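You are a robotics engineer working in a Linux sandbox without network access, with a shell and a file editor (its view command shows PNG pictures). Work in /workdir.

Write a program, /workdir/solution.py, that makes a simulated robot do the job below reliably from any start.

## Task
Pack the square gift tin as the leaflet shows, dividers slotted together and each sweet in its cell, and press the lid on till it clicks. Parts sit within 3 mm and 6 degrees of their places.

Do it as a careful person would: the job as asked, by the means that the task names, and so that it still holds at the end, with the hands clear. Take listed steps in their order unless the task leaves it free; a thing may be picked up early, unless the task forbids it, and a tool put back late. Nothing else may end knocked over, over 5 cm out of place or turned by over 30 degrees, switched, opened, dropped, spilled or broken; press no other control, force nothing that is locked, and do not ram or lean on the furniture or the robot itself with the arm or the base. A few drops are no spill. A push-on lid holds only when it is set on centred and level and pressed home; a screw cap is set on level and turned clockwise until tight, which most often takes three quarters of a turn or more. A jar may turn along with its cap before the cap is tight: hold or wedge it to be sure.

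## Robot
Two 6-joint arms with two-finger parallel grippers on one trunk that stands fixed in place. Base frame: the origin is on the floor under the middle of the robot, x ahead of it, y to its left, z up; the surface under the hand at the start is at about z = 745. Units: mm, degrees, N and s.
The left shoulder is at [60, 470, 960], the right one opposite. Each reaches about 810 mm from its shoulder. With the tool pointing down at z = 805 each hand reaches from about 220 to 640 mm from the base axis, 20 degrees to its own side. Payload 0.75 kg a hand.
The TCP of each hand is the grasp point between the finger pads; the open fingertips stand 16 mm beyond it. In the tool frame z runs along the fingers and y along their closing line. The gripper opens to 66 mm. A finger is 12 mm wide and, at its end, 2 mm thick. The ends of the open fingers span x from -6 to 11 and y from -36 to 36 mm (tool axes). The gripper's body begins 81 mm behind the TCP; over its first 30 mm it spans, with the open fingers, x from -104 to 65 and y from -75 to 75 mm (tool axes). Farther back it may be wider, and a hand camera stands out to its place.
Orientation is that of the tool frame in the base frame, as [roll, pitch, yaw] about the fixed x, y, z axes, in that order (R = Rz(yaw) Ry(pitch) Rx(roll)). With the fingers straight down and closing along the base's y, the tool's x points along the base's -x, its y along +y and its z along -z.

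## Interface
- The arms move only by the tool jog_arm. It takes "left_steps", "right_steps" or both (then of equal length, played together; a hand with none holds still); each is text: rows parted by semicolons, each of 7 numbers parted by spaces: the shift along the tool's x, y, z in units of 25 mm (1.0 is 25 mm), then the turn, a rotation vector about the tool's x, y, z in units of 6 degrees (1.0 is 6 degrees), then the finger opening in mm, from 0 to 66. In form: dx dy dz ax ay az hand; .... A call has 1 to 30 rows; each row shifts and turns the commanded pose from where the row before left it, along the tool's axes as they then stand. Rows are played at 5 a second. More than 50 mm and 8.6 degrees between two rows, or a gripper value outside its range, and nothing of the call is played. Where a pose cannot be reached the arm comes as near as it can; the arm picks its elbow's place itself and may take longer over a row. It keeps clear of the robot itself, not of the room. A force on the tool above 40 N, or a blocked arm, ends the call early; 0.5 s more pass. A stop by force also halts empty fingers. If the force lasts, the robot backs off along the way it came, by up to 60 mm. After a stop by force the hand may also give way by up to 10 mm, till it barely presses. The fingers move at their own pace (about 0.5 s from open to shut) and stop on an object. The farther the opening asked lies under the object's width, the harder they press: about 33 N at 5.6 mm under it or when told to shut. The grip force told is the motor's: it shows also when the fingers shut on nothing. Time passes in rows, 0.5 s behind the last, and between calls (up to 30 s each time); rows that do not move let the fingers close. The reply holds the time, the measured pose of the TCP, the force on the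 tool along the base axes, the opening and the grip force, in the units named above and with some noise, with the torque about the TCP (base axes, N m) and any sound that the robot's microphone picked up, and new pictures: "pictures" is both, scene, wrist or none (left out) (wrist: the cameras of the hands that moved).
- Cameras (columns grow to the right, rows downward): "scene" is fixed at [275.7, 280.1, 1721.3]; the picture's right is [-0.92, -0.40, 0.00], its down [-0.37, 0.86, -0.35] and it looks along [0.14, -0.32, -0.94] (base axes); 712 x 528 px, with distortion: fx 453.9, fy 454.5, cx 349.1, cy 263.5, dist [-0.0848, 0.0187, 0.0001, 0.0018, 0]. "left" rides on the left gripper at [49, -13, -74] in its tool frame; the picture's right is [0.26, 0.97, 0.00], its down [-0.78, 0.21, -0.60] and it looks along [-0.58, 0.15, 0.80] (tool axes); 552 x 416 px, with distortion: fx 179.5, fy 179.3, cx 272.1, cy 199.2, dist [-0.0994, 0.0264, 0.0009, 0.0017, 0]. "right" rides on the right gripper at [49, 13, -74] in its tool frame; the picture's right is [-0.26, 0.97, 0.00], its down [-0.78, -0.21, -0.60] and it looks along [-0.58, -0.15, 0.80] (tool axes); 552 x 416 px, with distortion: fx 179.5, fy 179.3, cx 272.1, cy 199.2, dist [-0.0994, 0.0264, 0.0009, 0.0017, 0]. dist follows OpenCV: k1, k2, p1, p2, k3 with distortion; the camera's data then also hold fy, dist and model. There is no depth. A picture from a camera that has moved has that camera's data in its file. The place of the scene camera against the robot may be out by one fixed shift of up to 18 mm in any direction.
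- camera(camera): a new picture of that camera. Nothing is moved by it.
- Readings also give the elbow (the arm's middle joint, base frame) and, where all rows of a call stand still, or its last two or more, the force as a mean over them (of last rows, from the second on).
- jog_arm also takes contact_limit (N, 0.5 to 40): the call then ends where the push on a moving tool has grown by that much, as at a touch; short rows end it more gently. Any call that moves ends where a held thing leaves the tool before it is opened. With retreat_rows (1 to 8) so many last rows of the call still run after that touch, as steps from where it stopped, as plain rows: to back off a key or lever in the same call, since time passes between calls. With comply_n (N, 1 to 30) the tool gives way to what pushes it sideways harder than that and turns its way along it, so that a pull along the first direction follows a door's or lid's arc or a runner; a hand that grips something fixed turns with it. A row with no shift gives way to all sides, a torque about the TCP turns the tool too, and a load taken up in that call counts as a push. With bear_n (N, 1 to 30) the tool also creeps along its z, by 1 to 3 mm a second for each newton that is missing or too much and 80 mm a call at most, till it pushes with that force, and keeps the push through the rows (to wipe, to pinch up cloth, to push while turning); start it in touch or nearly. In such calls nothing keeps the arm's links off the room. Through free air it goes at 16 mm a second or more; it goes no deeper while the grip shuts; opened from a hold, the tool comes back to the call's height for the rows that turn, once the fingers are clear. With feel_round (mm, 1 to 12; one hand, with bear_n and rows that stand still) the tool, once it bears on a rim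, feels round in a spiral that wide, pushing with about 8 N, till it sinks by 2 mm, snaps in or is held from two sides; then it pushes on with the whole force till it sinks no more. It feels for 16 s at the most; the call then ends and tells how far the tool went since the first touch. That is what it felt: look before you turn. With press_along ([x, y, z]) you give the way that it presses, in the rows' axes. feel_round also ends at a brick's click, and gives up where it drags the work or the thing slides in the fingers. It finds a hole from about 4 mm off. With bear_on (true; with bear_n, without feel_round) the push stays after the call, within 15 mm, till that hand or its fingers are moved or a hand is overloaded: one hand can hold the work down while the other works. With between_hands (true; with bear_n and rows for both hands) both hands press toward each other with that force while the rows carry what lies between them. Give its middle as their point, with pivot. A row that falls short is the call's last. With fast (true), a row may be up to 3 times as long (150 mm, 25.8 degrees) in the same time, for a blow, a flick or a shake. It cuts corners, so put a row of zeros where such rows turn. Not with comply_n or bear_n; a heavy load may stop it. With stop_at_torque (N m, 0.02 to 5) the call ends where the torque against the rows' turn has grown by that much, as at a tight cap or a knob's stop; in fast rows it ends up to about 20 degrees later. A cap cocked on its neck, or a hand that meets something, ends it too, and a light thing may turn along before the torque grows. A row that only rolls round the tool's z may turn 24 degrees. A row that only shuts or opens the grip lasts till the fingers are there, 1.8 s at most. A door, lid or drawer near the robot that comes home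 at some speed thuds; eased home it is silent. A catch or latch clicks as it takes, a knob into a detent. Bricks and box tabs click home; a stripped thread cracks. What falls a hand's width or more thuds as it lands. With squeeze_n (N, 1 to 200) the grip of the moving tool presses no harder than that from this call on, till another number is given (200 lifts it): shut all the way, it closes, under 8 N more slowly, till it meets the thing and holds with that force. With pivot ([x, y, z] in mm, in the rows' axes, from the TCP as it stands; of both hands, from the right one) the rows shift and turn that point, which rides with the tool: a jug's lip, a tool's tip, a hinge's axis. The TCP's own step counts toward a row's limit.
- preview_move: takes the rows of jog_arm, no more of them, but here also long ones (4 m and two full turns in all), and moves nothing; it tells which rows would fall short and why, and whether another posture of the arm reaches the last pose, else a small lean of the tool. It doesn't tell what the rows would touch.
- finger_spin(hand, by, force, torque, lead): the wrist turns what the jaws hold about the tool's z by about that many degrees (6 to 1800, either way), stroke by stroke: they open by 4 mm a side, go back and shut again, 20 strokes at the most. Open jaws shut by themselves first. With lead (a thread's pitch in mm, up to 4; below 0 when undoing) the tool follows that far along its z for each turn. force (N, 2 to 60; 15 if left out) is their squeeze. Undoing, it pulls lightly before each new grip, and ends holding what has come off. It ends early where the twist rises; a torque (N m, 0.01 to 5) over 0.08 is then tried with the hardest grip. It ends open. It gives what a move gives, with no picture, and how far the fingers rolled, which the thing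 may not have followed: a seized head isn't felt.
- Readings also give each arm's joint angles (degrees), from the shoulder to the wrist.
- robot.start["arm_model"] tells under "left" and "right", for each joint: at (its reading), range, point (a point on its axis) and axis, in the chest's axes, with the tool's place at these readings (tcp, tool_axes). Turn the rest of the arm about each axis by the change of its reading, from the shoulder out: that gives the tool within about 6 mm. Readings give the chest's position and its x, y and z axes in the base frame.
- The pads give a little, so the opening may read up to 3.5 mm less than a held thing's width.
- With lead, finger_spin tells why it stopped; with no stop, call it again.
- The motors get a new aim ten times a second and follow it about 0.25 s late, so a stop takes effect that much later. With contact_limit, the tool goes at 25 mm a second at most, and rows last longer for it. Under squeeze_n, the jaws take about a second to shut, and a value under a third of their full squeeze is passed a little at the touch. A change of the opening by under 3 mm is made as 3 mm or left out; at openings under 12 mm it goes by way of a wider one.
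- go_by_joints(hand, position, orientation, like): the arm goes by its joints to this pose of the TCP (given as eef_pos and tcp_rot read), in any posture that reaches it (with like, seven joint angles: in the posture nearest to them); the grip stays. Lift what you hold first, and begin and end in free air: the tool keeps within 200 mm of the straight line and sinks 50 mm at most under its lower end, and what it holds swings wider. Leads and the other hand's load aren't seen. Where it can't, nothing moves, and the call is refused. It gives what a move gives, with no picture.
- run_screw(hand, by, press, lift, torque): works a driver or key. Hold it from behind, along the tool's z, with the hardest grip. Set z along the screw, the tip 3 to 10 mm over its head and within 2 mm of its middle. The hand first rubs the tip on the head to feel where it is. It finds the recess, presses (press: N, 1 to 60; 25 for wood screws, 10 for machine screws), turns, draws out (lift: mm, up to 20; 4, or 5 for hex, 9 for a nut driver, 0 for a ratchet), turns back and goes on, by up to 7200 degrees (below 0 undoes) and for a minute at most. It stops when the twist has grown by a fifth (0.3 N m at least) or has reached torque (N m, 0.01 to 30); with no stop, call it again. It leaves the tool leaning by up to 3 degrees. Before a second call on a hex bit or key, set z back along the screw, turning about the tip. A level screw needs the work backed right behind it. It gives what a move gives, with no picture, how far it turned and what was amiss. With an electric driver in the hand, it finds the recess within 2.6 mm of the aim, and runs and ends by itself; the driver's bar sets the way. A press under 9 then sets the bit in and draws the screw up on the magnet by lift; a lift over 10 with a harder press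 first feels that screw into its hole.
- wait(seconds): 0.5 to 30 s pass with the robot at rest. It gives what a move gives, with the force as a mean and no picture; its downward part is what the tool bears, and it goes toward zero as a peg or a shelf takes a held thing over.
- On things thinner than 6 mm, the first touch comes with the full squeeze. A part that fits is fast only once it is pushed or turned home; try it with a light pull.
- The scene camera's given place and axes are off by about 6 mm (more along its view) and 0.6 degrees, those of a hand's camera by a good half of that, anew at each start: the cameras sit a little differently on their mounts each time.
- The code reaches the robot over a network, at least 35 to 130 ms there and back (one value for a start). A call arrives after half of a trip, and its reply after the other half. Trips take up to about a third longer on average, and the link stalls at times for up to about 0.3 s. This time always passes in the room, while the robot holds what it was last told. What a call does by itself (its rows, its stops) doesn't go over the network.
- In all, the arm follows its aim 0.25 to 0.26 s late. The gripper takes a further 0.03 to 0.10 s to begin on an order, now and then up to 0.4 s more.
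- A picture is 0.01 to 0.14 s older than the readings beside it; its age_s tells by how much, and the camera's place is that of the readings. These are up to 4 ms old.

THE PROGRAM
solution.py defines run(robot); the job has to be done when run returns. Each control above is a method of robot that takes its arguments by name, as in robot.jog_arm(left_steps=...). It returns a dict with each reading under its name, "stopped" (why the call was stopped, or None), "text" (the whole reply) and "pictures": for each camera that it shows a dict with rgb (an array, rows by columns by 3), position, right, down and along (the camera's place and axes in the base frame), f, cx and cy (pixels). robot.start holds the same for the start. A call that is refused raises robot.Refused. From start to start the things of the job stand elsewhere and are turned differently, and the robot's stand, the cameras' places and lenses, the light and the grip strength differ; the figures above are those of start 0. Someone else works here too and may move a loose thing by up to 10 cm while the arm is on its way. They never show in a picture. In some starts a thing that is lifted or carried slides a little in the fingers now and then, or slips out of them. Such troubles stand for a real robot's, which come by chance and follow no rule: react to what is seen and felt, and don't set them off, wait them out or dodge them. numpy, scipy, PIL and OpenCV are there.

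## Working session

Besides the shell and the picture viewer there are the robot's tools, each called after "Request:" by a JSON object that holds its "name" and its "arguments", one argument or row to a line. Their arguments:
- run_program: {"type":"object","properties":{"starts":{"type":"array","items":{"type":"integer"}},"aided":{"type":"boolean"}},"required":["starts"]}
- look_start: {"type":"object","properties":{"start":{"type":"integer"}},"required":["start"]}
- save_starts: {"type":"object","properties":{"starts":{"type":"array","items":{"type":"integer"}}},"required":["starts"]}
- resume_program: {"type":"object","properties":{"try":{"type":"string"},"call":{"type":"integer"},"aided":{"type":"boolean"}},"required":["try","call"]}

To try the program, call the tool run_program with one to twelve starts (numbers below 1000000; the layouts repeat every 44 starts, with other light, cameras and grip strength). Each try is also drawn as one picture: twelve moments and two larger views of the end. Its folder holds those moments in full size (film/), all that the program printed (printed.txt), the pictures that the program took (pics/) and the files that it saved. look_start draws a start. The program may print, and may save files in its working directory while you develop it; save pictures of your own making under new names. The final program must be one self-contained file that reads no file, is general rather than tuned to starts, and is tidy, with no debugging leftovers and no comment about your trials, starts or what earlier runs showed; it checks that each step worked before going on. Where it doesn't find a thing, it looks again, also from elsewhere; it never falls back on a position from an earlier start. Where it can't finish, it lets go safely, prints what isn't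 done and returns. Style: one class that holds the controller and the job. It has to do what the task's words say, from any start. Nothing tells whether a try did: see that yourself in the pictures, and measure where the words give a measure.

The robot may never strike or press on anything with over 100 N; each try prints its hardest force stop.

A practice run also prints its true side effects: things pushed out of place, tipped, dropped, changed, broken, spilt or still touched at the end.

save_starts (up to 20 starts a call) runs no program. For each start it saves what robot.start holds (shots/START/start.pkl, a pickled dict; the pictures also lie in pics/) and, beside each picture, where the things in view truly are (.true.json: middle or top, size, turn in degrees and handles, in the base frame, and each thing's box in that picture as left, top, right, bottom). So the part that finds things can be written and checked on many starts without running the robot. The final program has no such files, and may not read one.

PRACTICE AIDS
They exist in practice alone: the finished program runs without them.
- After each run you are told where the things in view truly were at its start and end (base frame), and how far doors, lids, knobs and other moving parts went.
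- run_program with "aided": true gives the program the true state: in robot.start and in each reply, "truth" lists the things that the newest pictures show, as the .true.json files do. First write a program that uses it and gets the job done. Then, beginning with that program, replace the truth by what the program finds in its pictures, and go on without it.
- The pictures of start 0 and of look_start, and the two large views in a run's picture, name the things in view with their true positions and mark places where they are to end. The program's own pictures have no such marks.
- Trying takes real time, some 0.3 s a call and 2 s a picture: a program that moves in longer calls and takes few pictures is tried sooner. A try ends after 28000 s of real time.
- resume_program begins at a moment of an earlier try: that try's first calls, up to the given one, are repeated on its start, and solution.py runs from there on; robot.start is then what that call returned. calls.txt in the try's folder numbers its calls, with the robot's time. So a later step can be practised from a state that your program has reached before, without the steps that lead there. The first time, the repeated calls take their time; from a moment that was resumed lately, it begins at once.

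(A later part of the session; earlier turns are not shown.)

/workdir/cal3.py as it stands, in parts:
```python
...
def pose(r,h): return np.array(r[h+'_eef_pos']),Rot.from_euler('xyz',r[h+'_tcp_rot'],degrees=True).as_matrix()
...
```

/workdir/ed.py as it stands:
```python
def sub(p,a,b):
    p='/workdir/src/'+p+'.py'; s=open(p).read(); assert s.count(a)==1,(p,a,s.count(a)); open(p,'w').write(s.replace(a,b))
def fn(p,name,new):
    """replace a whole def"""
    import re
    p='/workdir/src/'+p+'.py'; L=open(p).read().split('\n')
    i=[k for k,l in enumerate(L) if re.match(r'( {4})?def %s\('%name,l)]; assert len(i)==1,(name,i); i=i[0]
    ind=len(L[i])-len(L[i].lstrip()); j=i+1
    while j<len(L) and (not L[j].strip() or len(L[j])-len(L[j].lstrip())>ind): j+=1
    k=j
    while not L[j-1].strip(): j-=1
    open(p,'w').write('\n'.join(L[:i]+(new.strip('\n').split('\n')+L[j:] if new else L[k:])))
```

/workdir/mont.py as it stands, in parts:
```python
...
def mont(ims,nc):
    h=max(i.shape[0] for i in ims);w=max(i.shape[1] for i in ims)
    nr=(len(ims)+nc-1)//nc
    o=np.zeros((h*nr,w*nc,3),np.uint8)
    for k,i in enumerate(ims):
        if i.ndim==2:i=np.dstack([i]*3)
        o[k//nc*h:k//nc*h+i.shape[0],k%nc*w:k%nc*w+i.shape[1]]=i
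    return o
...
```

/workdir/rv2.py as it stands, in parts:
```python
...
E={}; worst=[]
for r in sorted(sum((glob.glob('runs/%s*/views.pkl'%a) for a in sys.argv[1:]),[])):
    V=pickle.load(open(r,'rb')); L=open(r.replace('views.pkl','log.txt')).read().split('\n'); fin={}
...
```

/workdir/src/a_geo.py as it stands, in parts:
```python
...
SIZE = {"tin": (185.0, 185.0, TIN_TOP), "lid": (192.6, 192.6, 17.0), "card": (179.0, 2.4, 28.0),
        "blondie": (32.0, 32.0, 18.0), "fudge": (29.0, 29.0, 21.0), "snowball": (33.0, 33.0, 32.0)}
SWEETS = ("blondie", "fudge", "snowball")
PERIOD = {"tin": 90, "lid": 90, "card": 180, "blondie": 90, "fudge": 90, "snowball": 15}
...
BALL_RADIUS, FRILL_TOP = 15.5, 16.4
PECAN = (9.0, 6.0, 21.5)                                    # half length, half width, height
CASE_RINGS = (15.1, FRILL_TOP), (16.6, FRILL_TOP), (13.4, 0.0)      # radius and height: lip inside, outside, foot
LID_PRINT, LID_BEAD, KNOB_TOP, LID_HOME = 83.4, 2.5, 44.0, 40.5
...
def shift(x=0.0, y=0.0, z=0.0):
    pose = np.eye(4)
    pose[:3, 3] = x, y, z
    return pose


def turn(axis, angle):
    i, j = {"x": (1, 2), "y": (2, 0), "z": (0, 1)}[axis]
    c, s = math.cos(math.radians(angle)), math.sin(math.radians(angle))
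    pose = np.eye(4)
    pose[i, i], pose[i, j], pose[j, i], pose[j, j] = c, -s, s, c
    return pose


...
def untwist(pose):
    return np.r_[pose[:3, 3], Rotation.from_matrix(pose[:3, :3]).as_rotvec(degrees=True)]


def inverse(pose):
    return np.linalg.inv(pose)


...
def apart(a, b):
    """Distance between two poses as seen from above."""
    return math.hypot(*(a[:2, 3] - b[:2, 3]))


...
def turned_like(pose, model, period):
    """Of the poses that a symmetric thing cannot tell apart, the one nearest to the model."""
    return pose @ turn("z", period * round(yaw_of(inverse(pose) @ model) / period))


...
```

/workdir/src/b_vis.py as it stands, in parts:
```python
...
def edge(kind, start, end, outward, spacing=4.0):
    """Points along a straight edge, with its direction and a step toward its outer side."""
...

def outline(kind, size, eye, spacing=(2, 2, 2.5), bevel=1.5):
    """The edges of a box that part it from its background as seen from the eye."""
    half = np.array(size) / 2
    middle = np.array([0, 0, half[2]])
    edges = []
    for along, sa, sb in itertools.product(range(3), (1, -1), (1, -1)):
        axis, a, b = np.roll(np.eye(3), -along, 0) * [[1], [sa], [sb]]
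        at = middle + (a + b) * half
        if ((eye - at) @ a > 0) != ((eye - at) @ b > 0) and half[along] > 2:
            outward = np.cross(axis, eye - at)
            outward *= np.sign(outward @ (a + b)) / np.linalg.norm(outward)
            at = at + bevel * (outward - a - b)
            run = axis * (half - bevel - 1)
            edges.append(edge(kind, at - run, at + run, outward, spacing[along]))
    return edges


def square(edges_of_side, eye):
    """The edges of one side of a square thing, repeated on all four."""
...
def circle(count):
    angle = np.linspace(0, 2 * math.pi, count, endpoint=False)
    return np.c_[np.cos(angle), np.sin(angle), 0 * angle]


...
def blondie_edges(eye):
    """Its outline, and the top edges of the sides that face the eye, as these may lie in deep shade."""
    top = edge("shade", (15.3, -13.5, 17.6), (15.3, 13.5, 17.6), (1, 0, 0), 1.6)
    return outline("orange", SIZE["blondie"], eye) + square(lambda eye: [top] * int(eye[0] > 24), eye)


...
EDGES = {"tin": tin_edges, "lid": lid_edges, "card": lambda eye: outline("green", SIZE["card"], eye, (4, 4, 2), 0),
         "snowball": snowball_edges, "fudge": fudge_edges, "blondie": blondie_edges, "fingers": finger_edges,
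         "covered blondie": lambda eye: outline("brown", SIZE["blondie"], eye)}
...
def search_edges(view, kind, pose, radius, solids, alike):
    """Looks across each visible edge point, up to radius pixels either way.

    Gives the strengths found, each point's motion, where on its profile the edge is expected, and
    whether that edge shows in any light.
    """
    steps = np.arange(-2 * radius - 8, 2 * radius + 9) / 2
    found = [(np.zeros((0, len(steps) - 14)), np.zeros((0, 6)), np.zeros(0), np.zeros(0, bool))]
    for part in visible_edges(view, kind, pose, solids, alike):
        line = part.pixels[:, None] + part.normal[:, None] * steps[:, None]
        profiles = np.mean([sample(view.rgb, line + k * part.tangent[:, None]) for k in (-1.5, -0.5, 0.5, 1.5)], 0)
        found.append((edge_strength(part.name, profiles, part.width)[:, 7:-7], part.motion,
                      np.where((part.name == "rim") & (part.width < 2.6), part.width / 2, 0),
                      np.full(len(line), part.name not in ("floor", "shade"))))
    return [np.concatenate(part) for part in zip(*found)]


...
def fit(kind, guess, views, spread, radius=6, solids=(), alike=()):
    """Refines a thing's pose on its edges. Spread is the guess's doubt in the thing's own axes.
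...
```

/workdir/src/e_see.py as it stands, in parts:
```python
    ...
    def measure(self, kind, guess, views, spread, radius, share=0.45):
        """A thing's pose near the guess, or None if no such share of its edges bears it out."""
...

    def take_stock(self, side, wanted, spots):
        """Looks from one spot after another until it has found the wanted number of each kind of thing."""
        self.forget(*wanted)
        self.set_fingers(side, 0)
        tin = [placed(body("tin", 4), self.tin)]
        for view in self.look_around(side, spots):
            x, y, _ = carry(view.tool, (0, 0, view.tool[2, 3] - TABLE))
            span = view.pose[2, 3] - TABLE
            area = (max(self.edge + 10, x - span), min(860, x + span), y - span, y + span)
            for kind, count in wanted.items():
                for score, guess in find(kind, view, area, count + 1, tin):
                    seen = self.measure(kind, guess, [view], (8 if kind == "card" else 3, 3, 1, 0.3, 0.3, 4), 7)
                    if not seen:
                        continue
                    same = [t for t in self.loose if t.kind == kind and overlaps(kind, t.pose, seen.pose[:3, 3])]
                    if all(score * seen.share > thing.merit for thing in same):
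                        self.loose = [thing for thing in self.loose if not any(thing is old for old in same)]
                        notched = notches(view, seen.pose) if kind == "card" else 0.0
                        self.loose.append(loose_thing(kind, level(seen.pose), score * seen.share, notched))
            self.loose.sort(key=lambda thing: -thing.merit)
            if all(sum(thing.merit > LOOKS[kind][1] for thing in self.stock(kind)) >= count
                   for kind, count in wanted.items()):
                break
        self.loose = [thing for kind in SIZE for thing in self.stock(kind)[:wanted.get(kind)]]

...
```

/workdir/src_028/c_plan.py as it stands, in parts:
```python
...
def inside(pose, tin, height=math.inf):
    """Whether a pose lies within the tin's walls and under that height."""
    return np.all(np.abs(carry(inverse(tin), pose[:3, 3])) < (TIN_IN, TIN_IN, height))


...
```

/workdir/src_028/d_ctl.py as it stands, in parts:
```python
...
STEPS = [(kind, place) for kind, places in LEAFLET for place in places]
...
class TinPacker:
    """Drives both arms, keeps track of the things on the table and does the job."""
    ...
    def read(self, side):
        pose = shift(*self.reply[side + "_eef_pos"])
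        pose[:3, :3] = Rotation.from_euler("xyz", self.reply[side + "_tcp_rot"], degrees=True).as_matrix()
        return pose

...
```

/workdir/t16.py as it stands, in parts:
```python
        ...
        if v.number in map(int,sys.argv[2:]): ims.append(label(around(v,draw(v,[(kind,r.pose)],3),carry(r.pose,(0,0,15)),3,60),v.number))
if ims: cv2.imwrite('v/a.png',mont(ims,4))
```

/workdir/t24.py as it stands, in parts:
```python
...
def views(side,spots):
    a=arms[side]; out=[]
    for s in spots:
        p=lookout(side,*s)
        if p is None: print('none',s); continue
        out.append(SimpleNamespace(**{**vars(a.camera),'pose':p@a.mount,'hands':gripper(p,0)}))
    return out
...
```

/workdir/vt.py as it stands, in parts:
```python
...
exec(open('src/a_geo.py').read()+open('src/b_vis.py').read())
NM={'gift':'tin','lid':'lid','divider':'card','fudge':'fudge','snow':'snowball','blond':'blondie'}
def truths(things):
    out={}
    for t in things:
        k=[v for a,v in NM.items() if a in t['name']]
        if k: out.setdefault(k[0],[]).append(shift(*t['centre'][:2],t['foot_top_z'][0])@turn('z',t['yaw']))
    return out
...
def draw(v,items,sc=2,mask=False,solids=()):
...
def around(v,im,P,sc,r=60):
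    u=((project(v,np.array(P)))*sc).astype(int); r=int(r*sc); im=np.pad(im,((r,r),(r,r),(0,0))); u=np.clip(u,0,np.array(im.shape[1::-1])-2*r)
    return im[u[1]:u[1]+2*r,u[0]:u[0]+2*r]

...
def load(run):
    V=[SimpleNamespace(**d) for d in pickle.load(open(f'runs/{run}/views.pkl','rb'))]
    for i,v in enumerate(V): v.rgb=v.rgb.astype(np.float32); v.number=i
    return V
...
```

View /workdir/v/a.png

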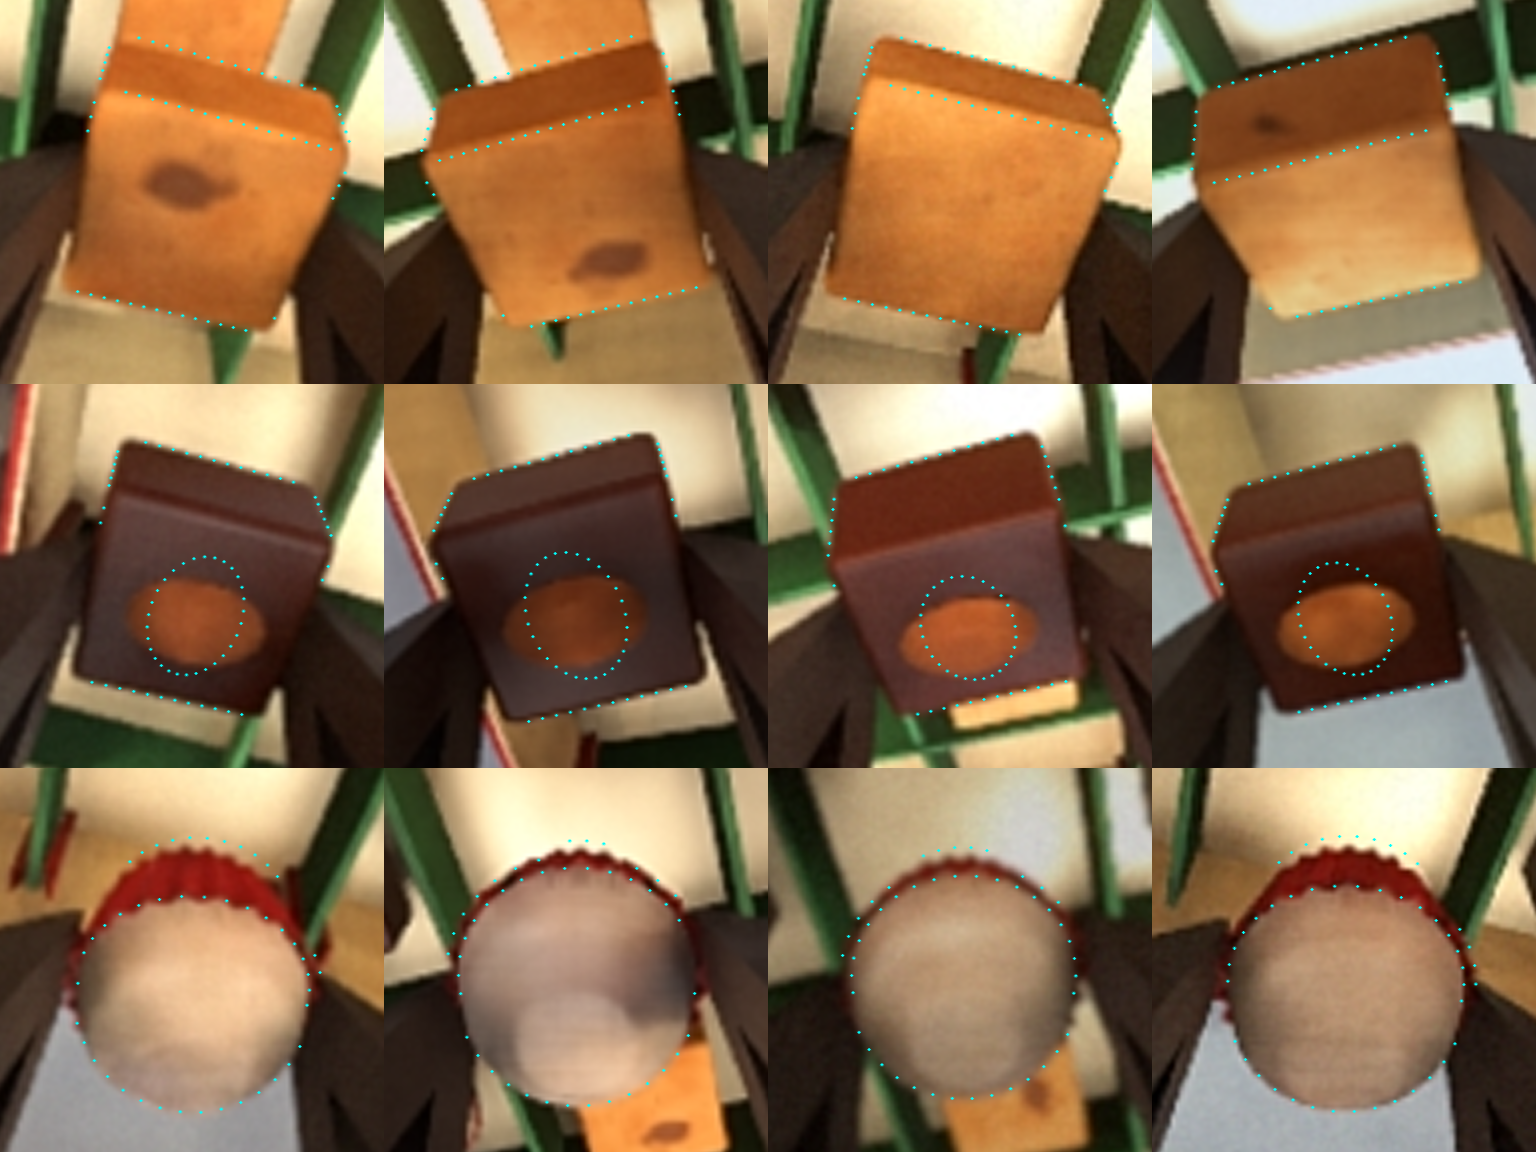

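```bash
cd /workdir && cat > /tmp/a.py <<'E'
import vt
from vt import *
np.set_printoptions(precision=2,suppress=True,linewidth=170)
H=pickle.load(open('/tmp/held.pkl','rb'))
def test(k,name,sp=(3,1,2.5,1.5,3,3)):
    a=[]
    for h in [h for h in H if h['k']==k][:75]:
        w=SimpleNamespace(**{**h['v'],'rgb':h['v']['rgb'].astype(np.float32)}); g=h['g']
        F=[fit(k,g,[w],sp,14)]+([fit(k,g@turn('z',90),[w],np.take(sp,(1,0,2,4,3,5)),14)] if k=='fudge' else [])
        q=max(F,key=lambda r:r.count*r.share); p=turned_like(q.pose,g,PERIOD[k]); m=shift(z=SIZE[k][2]/2)
        a.append([*untwist(inverse(h['true']@m)@p@m),*untwist(inverse(g@m)@p@m)[:2],q.share])
    a=np.array(a); print(k,name,'err',a.mean(0),'sd',a.std(0),flush=True)
ring=circle(30)
def fe(b,P):
    def f(eye):
        o=ring/P/np.linalg.norm(ring/P,axis=1,keepdims=True)
        return outline('brown',SIZE['fudge'],eye,bevel=b)+[('pecan',(ring+(0,0,1))*P,np.cross((0,0,1),o),o)]
    return f
for b in (1.5,2.2,3):
  for P in ((9,6,21.5),(9,6,22.5)):
    EDGES['fudge']=fe(b,P); test('fudge',(b,P))
def be(b,x,z):
    def f(eye):
        top = edge("shade", (x, -13.5, z), (x, 13.5, z), (1, 0, 0), 1.6)
        return outline("orange", SIZE["blondie"], eye,bevel=b) + square(lambda eye: [top] * int(eye[0] > 24), eye)
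    return f
for b in (1.5,2.2,3):
  for x,z in((15.3,17.6),(15.6,17.2),(15.9,16.8)):
    EDGES['blondie']=be(b,x,z); test('blondie',(b,x,z))
for R in (((15.1,16.4),(16.6,16.4),(13.4,0)),((15.3,16.4),(16.6,16.4),(12.6,0)),((15.4,16),(16.6,16),(12.2,0))):
    vt.CASE_RINGS=R; test('snowball',R)
E
PYTHONPATH=.:$PYTHONPATH python /tmp/a.py
```

```text
fudge (1.5, (9, 6, 21.5)) err [ 0.98 -0.17 -1.57  0.14  0.87 -0.02  0.2  -0.18  0.89] sd [0.5  0.55 0.6  1.1  1.08 0.62 0.47 0.32 0.08]
fudge (1.5, (9, 6, 22.5)) err [ 0.93 -0.15 -1.7   0.08 -0.59  0.    0.15 -0.16  0.92] sd [0.54 0.53 0.62 1.07 1.04 0.65 0.48 0.27 0.06]
fudge (2.2, (9, 6, 21.5)) err [ 0.47 -0.13 -0.56  0.08  0.85  0.04 -0.31 -0.13  0.91] sd [0.47 0.53 0.58 1.02 1.06 0.68 0.46 0.25 0.07]
fudge (2.2, (9, 6, 22.5)) err [ 0.48 -0.13 -0.85  0.02 -0.6   0.04 -0.3  -0.14  0.92] sd [0.52 0.51 0.71 1.01 1.13 0.74 0.47 0.24 0.06]
fudge (3, (9, 6, 21.5)) err [-0.1  -0.09  0.5   0.01  0.83  0.06 -0.88 -0.1   0.91] sd [0.47 0.52 0.65 0.9  1.14 0.79 0.47 0.21 0.07]
fudge (3, (9, 6, 22.5)) err [ 0.02 -0.12 -0.07 -0.06 -0.47  0.08 -0.77 -0.13  0.88] sd [0.55 0.51 0.96 0.92 1.37 0.83 0.51 0.22 0.08]
blondie (1.5, 15.3, 17.6) err [ 0.5  -0.08 -0.97 -0.2  -3.71  0.03  0.06 -0.13  0.89] sd [0.6  0.5  0.45 0.39 0.81 0.42 0.51 0.19 0.09]
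blondie (1.5, 15.6, 17.2) err [ 0.58 -0.07 -0.97 -0.19 -2.31  0.01  0.14 -0.12  0.9 ] sd [0.55 0.5  0.47 0.38 0.82 0.38 0.53 0.18 0.08]
blondie (1.5, 15.9, 16.8) err [ 0.64 -0.07 -0.95 -0.18 -0.89  0.    0.2  -0.11  0.9 ] sd [0.52 0.51 0.5  0.39 0.82 0.37 0.56 0.19 0.09]
blondie (2.2, 15.3, 17.6) err [-0.   -0.05 -0.02 -0.16 -3.53  0.01 -0.44 -0.1   0.9 ] sd [0.52 0.5  0.44 0.33 0.82 0.38 0.54 0.16 0.08]
blondie (2.2, 15.6, 17.2) err [ 0.07 -0.05 -0.01 -0.14 -2.12  0.   -0.37 -0.09  0.9 ] sd [0.5  0.5  0.45 0.35 0.85 0.37 0.57 0.16 0.08]
blondie (2.2, 15.9, 16.8) err [ 0.12 -0.04  0.04 -0.14 -0.69 -0.01 -0.32 -0.09  0.9 ] sd [0.48 0.51 0.48 0.37 0.84 0.4  0.61 0.17 0.09]
blondie (3, 15.3, 17.6) err [-0.58 -0.03  1.07 -0.1  -3.32  0.   -1.02 -0.07  0.9 ] sd [0.48 0.5  0.45 0.29 0.86 0.35 0.61 0.14 0.09]
blondie (3, 15.6, 17.2) err [-0.52 -0.02  1.1  -0.09 -1.88 -0.02 -0.96 -0.07  0.89] sd [0.47 0.5  0.47 0.33 0.92 0.37 0.64 0.15 0.09]
blondie (3, 15.9, 16.8) err [-0.49 -0.01  1.17 -0.1  -0.41 -0.03 -0.92 -0.06  0.89] sd [0.48 0.51 0.53 0.32 1.02 0.4  0.7  0.16 0.09]
snowball ((15.1, 16.4), (16.6, 16.4), (13.4, 0)) err [-0.37  0.04  0.61 -0.36 -4.39  0.    0.18 -0.05  0.84] sd [0.66 0.59 0.58 0.32 2.6  0.   0.69 0.13 0.07]
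snowball ((15.3, 16.4), (16.6, 16.4), (12.6, 0)) err [-0.24  0.02  0.39 -0.29 -3.39  0.    0.31 -0.07  0.9 ] sd [0.51 0.56 0.46 0.3  0.82 0.   0.54 0.11 0.06]
snowball ((15.4, 16), (16.6, 16), (12.2, 0)) err [-0.13  0.01  0.24 -0.13 -1.34  0.    0.42 -0.08  0.91] sd [0.5  0.55 0.45 0.27 0.69 0.   0.51 0.11 0.04]
```

```bash
cd /workdir && cat > /tmp/e.py <<'E'
from ed import *
sub('b_vis','spacing=(2, 2, 2.5), bevel=1.5)','spacing=(2, 2, 2.5), bevel=2.4)')
sub('b_vis','(15.3, -13.5, 17.6), (15.3, 13.5, 17.6)','(15.9, -13.5, 16.7), (15.9, 13.5, 16.7)')
sub('a_geo','PECAN = (9.0, 6.0, 21.5) ','PECAN = (9.0, 6.0, 22.0) ')
sub('a_geo','CASE_RINGS = (15.1, FRILL_TOP), (16.6, FRILL_TOP), (13.4, 0.0)      #','CASE_RINGS = (15.3, 15.9), (16.6, 15.9), (12.2, 0.0)        #')
E
PYTHONPATH=.:$PYTHONPATH python /tmp/e.py
cat > mt.py <<'E'
# model test: python mt.py SRCDIR run-prefixes
from vt import *
exec(''.join(open('%s/%s.py'%(sys.argv[1],n)).read() for n in ('a_geo','b_vis','c_plan','d_ctl','e_see','f_hand','g_job')))
import glob,re
np.set_printoptions(precision=2,suppress=True,linewidth=190)
O={}
for r in sorted(sum((glob.glob('runs/%s*/views.pkl'%a) for a in sys.argv[2:]),[])):
    V=load(r.split('/')[1]); done=set()
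    for l in open(r.replace('views.pkl','log.txt')):
        m=re.match(r'\s+fit (covered )?(blondie|fudge|snowball) \[([^]]*)\] at \[([^]]*)\] (\S+) d \[([^]]*)\] n (\d+) (\S+)',l)
        if not m: continue
        k=m[2]; vs=[V[int(i)] for i in m[3].split(',')]; at=np.array(m[4].split(),float); tag=vs[0].tag
        cat='review' if len(vs)==8 else 'judge' if 'pack/look_at_tin' in tag else 'confirm' if 'confirm' in tag else 'stock' if 'take_stock' in tag else None
        if not cat: continue
        tr=[t for v in vs for t in v.truth]; T=truths(tr); j=TinPacker.__new__(TinPacker); j.loose=[]; j.packed=[]; j.arms={}; j.tin=shift(5000)
        F=np.eye(4)
        if cat in('review','judge'):
            if 'tin' not in T: continue
            j.tin=vs[0].pose@vs[0].fits[0][1] if not hasattr(vs[0],'tin') else vs[0].tin
            if cat=='review' and not hasattr(vs[0],'tin'):
                vs[0].tin=j.tin
                for v in vs: v.pose=j.tin@inverse(v.fits[1][1])
            F=j.tin@inverse(turned_like(T['tin'][0],j.tin,90))
        elif 'tin' in T and inside(shift(*at),T['tin'][0]): continue
        P=[F@p for p in T.get(k,[]) if np.linalg.norm((F@p)[:3,3]-at)<12]
        if not P: continue
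        p=P[0]; key=(m[3],tuple(p[:3,3].round()))
        if key in done: continue
        done.add(key)
        if cat in('review','judge'): j.packed=STEPS[:4]+[(kk,pl) for kk,pl in STEPS[4:-1] if np.linalg.norm((j.tin@pl-p)[:3,3])>9 and any(np.linalg.norm((j.tin@pl-F@q)[:3,3])<6 for q in T.get(kk,[]))]
        g=p if cat in('review','judge') else shift(*(at-p[:3,3])*(1,1,0))@p
        s=j.measure(k,g@shift(1,-1),vs,(3,3,.3,.3,.3,4) if cat in('review','judge') else (4,4,.5,.2,.2,3) if cat=='confirm' else (3,3,1,.3,.3,4),7 if cat=='stock' else 14,0.1)
        if not s: O.setdefault((cat,k,'miss'),[]).append([0]); continue
        e=(s.pose-p)[:3,3]; u=(p-(j.tin if cat=='review' else vs[0].pose))[:2,3]; u=u/np.linalg.norm(u) if np.linalg.norm(u)>9 else np.array([1.,0])
        O.setdefault((cat,k,'up' if p[2,3]>760 else ''),[]).append([e[:2]@u,e[1]*u[0]-e[0]*u[1],e[2],s.share,s.count])
for k,a in sorted(O.items()):
    a=np.array(a); print(k,len(a),*(['away,side,z,share,n',a.mean(0),a.std(0)[:3],'low',np.sort(a[:,3])[:3],np.sort(a[:,4])[:3]] if a.shape[1]>1 else []))
E
(OMP_NUM_THREADS=1 python mt.py src_028 028 029 > /tmp/m0.txt 2>&1 &); OMP_NUM_THREADS=1 python mt.py src 028 029; sleep 5; echo; cat /tmp/m0.txt
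```

```text
('confirm', 'blondie', '') 98 away,side,z,share,n [-0.92  0.12 -0.16  1.   75.76] [3.74 3.21 0.46] low [0.97 0.98 1.  ] [62. 65. 69.]
('confirm', 'fudge', '') 316 away,side,z,share,n [-0.44  0.01 -0.34  0.91 78.4 ] [3.51 3.46 0.32] low [0.7 0.7 0.7] [60. 60. 60.]
('confirm', 'snowball', '') 192 away,side,z,share,n [-0.97  0.23  0.14  0.87 49.58] [3.97 2.96 0.2 ] low [0.5  0.54 0.58] [30. 32. 35.]
('judge', 'blondie', '') 39 away,side,z,share,n [ 0.36  0.06 -0.15  0.84 64.56] [0.44 0.47 0.08] low [0.66 0.71 0.71] [47. 51. 55.]
('judge', 'blondie', 'up') 44 away,side,z,share,n [ 0.72  0.09  0.01  0.98 29.73] [0.55 0.47 0.05] low [0.6  0.84 0.85] [26. 26. 27.]
('judge', 'fudge', '') 148 away,side,z,share,n [ 0.27 -0.03 -0.14  0.9  76.2 ] [0.48 0.45 0.07] low [0.62 0.63 0.66] [53. 54. 54.]
('judge', 'snowball', '') 108 away,side,z,share,n [ 0.44  0.09 -0.08  0.7  41.31] [0.51 0.5  0.04] low [0.47 0.48 0.49] [28. 29. 30.]
('review', 'blondie', '') 82 away,side,z,share,n [  0.02  -0.02   0.18   0.99 107.57] [0.47 0.46 0.1 ] low [0.52 0.91 0.94] [75. 76. 78.]
('review', 'blondie', 'up') 81 away,side,z,share,n [  0.07   0.06   1.16   0.93 199.57] [0.38 0.44 0.46] low [0.55 0.78 0.8 ] [124. 148. 155.]
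('review', 'fudge', '') 228 away,side,z,share,n [  0.28  -0.06  -0.1    0.96 418.93] [0.41 0.51 0.16] low [0.87 0.89 0.9 ] [276. 278. 279.]
('review', 'snowball', '') 96 away,side,z,share,n [  0.21  -0.02   0.01   0.67 250.49] [0.42 0.5  0.12] low [0.44 0.49 0.52] [138. 143. 156.]
('stock', 'blondie', '') 65 away,side,z,share,n [-0.17  0.38 -0.25  0.94 70.66] [3.79 3.93 0.34] low [0.21 0.4  0.43] [16. 33. 38.]
('stock', 'fudge', '') 173 away,side,z,share,n [ 0.07  0.75 -0.52  0.94 77.48] [3.38 3.76 0.32] low [0.53 0.55 0.74] [20. 21. 27.]
('stock', 'snowball', '') 185 away,side,z,share,n [ 0.1  -0.29  0.03  0.64 36.23] [3.61 3.53 0.21] low [0.19 0.19 0.19] [14. 14. 14.]
```

```bash
sleep 20; cat /tmp/m0.txt
```

```text
('confirm', 'blondie', '') 98 away,side,z,share,n [-0.76  0.18 -0.75  0.97 67.51] [3.73 3.23 0.41] low [0.6  0.67 0.7 ] [47. 50. 54.]
('confirm', 'fudge', '') 316 away,side,z,share,n [-0.23  0.09 -0.8   0.91 81.91] [3.53 3.46 0.29] low [0.54 0.58 0.68] [49. 52. 61.]
('confirm', 'snowball', '') 192 away,side,z,share,n [-1.2   0.24  0.17  0.8  45.98] [3.96 2.95 0.2 ] low [0.52 0.57 0.57] [31. 31. 32.]
('judge', 'blondie', '') 39 away,side,z,share,n [-0.28  0.01 -0.1   0.75 61.67] [0.44 0.47 0.06] low [0.54 0.61 0.64] [45. 47. 48.]
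('judge', 'blondie', 'up') 44 away,side,z,share,n [ 0.38  0.14 -0.03  0.97 33.5 ] [0.55 0.45 0.06] low [0.6  0.76 0.76] [28. 28. 29.]
('judge', 'fudge', '') 148 away,side,z,share,n [ 0.39  0.01 -0.24  0.89 79.18] [0.49 0.45 0.05] low [0.6  0.62 0.64] [54. 54. 55.]
('judge', 'snowball', '') 108 away,side,z,share,n [ 0.36  0.1  -0.08  0.73 43.12] [0.49 0.51 0.04] low [0.52 0.52 0.54] [31. 32. 32.]
('review', 'blondie', '') 82 away,side,z,share,n [  0.12   0.01   0.33   0.97 123.83] [0.49 0.49 0.15] low [0.47 0.86 0.86] [88. 94. 96.]
('review', 'blondie', 'up') 81 away,side,z,share,n [  0.11   0.07   0.69   0.94 227.21] [0.38 0.43 0.49] low [0.6  0.77 0.8 ] [152. 177. 186.]
('review', 'fudge', '') 228 away,side,z,share,n [  0.42  -0.06  -0.35   0.94 426.33] [0.42 0.51 0.17] low [0.8  0.8  0.81] [280. 282. 283.]
('review', 'snowball', '') 96 away,side,z,share,n [  0.23  -0.02  -0.01   0.67 249.42] [0.43 0.5  0.15] low [0.45 0.52 0.53] [142. 162. 169.]
('stock', 'blondie', '') 64 away,side,z,share,n [-0.72  0.33 -0.38  0.92 76.36] [3.59 3.93 0.31] low [0.41 0.42 0.65] [35. 38. 39.]
('stock', 'blondie', 'miss') 1
('stock', 'fudge', '') 173 away,side,z,share,n [ 0.23  0.78 -0.73  0.92 79.61] [3.39 3.77 0.41] low [0.53 0.56 0.63] [20. 22. 26.]
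('stock', 'snowball', '') 185 away,side,z,share,n [ 0.2  -0.28 -0.01  0.67 38.22] [3.62 3.51 0.23] low [0.19 0.19 0.19] [13. 13. 14.]
```

```bash
cd /workdir && cat > ms.py <<'E'
# in-tin search test: python ms.py SRCDIR run-prefixes
from vt import *
exec(''.join(open('%s/%s.py'%(sys.argv[1],n)).read() for n in ('a_geo','b_vis','c_plan','d_ctl','e_see','f_hand','g_job')))
import glob,re
np.set_printoptions(precision=2,suppress=True,linewidth=190)
O={}; rng=np.random.default_rng(0)
for r in sorted(sum((glob.glob('runs/%s*/views.pkl'%a) for a in sys.argv[2:]),[])):
    V=load(r.split('/')[1])
    for l in open(r.replace('views.pkl','log.txt')):
        m=re.match(r'\s+fit tin \[([^]]*)\]',l)
        if not m: continue
        vs=[V[int(i)] for i in m[1].split(',')]; cat='search' if len(vs)==8 else 'judge' if 'pack/look_at_tin' in vs[0].tag else None
        T=truths([t for v in vs for t in v.truth])
        if not cat or 'tin' not in T: continue
        j=TinPacker.__new__(TinPacker); j.loose=[]; j.arms={}; j.tin=vs[0].pose@vs[0].fits[0][1]
        if cat=='search':
            for v in vs: v.pose=j.tin@inverse(v.fits[1][1])
        F=j.tin@inverse(turned_like(T['tin'][0],j.tin,90))
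        there=[(kk,pl) for kk,pl in STEPS[4:-1] if any(np.linalg.norm((j.tin@pl-F@q)[:3,3])<6 for q in T.get(kk,[]))]
        for kk,pl in STEPS[4:-1]:
            if kk=='blondie' or (cat=='search' and rng.random()>.5): continue
            if cat=='judge' and apart(j.tin@pl,vs[0].tool)>20: continue
            has=any(pl is p for _,p in there); j.packed=STEPS[:4]+[(a,p) for a,p in there if p is not pl]
            for k in ([kk] if has else SWEETS if cat=='search' else []):
                s=j.measure(k,j.tin@pl@shift(*rng.normal(size=2)*4),vs[:4],(7,7,.3,.3,.3,20),24,0.01) if cat=='search' else j.measure(k,j.tin@pl,vs,(3,3,.3,.3,.3,4),14,0.01)
                O.setdefault((cat,k,has),[]).append(s.share if s else 0)
for k,a in sorted(O.items()):
    a=np.sort(a); print(k,len(a),'%.2f'%a.mean(),a[:8] if k[2] else a[-8:])
E
rm -rf /tmp/srcb; cp -r src /tmp/srcb; sed -i 's/part.name not in ("floor", "shade")/part.name not in ("floor", "shade", "any")/' /tmp/srcb/b_vis.py
(OMP_NUM_THREADS=1 python ms.py /tmp/srcb 028 029 > /tmp/m0.txt 2>&1 &); OMP_NUM_THREADS=1 python ms.py src 028 029; sleep 20; echo; cat /tmp/m0.txt
```

```text
('judge', 'fudge', True) 132 0.91 [0.64 0.69 0.69 0.7  0.71 0.72 0.72 0.73]
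('judge', 'snowball', True) 108 0.70 [0.48 0.49 0.49 0.51 0.54 0.55 0.55 0.55]
('search', 'blondie', False) 204 0.01 [0.08 0.1  0.12 0.14 0.14 0.14 0.16 0.26]
('search', 'fudge', False) 204 0.03 [0.17 0.18 0.19 0.21 0.23 0.28 0.6  0.63]
('search', 'fudge', True) 109 0.96 [0.83 0.85 0.86 0.86 0.88 0.89 0.89 0.9 ]
('search', 'snowball', False) 204 0.04 [0.16 0.16 0.17 0.17 0.19 0.19 0.2  0.2 ]
('search', 'snowball', True) 46 0.66 [0.   0.45 0.46 0.52 0.53 0.54 0.56 0.56]

('judge', 'fudge', True) 132 0.91 [0.64 0.69 0.69 0.7  0.71 0.72 0.72 0.73]
('judge', 'snowball', True) 108 0.71 [0.5  0.5  0.52 0.54 0.54 0.55 0.55 0.55]
('search', 'blondie', False) 204 0.01 [0.08 0.1  0.12 0.14 0.14 0.14 0.16 0.26]
('search', 'fudge', False) 204 0.03 [0.17 0.18 0.19 0.21 0.23 0.28 0.6  0.63]
('search', 'fudge', True) 109 0.96 [0.83 0.85 0.86 0.86 0.88 0.89 0.89 0.9 ]
('search', 'snowball', False) 204 0.04 [0.16 0.16 0.17 0.17 0.19 0.19 0.2  0.25]
('search', 'snowball', True) 46 0.66 [0.   0.45 0.46 0.52 0.53 0.54 0.56 0.56]
```

```bash
cd /workdir && python - <<'E'
s=open('ms.py').read()
s=s.replace("O={};","O={}; ims=[];").replace("append(s.share if s else 0)\n","""append(s.share if s else 0)
                sh=s.share if s else 0
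                if (has and sh<.47) or (not has and sh>.4):
                    print(r,vs[0].number,k,has,pl[:2,3],sh,s and s.count,s and untwist(inverse(j.tin@pl)@s.pose))
                    ims+=[around(v,draw(v,[(k,s.pose)] if s else [],3),(j.tin@pl)[:3,3],3,45) for v in vs[:4]]
""")+"cv2.imwrite('v/a.png',mont(ims,4))\n"
open('ms.py','w').write(s)
E
python ms.py src 028 029 | head
```

```text
runs/028_start100/views.pkl 235 snowball True [-60.   0.] 0.4482758620689655 65.0 [-0.47  0.82 -0.02 -0.05 -0.02  0.  ]
runs/028_start104/views.pkl 260 snowball True [ 0. 60.] 0 None None
runs/028_start96/views.pkl 116 fudge False [ 60. -60.] 0.6301369863013698 46.0 [43.57  7.24 -0.01  0.01  0.01 90.22]
runs/029_start106/views.pkl 124 fudge False [60. 60.] 0.5972222222222222 43.0 [-4.6  43.44 -0.01 -0.01  0.01 90.92]
runs/029_start114/views.pkl 210 snowball True [ 0. 60.] 0.4645161290322581 72.0 [ 0.83 -0.42 -0.05 -0.03 -0.01  0.  ]
('judge', 'fudge', True) 132 0.91 [0.64 0.69 0.69 0.7  0.71 0.72 0.72 0.73]
('judge', 'snowball', True) 108 0.70 [0.48 0.49 0.49 0.51 0.54 0.55 0.55 0.55]
('search', 'blondie', False) 204 0.01 [0.08 0.1  0.12 0.14 0.14 0.14 0.16 0.26]
('search', 'fudge', False) 204 0.03 [0.17 0.18 0.19 0.21 0.23 0.28 0.6  0.63]
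('search', 'fudge', True) 109 0.96 [0.83 0.85 0.86 0.86 0.88 0.89 0.89 0.9 ]
```

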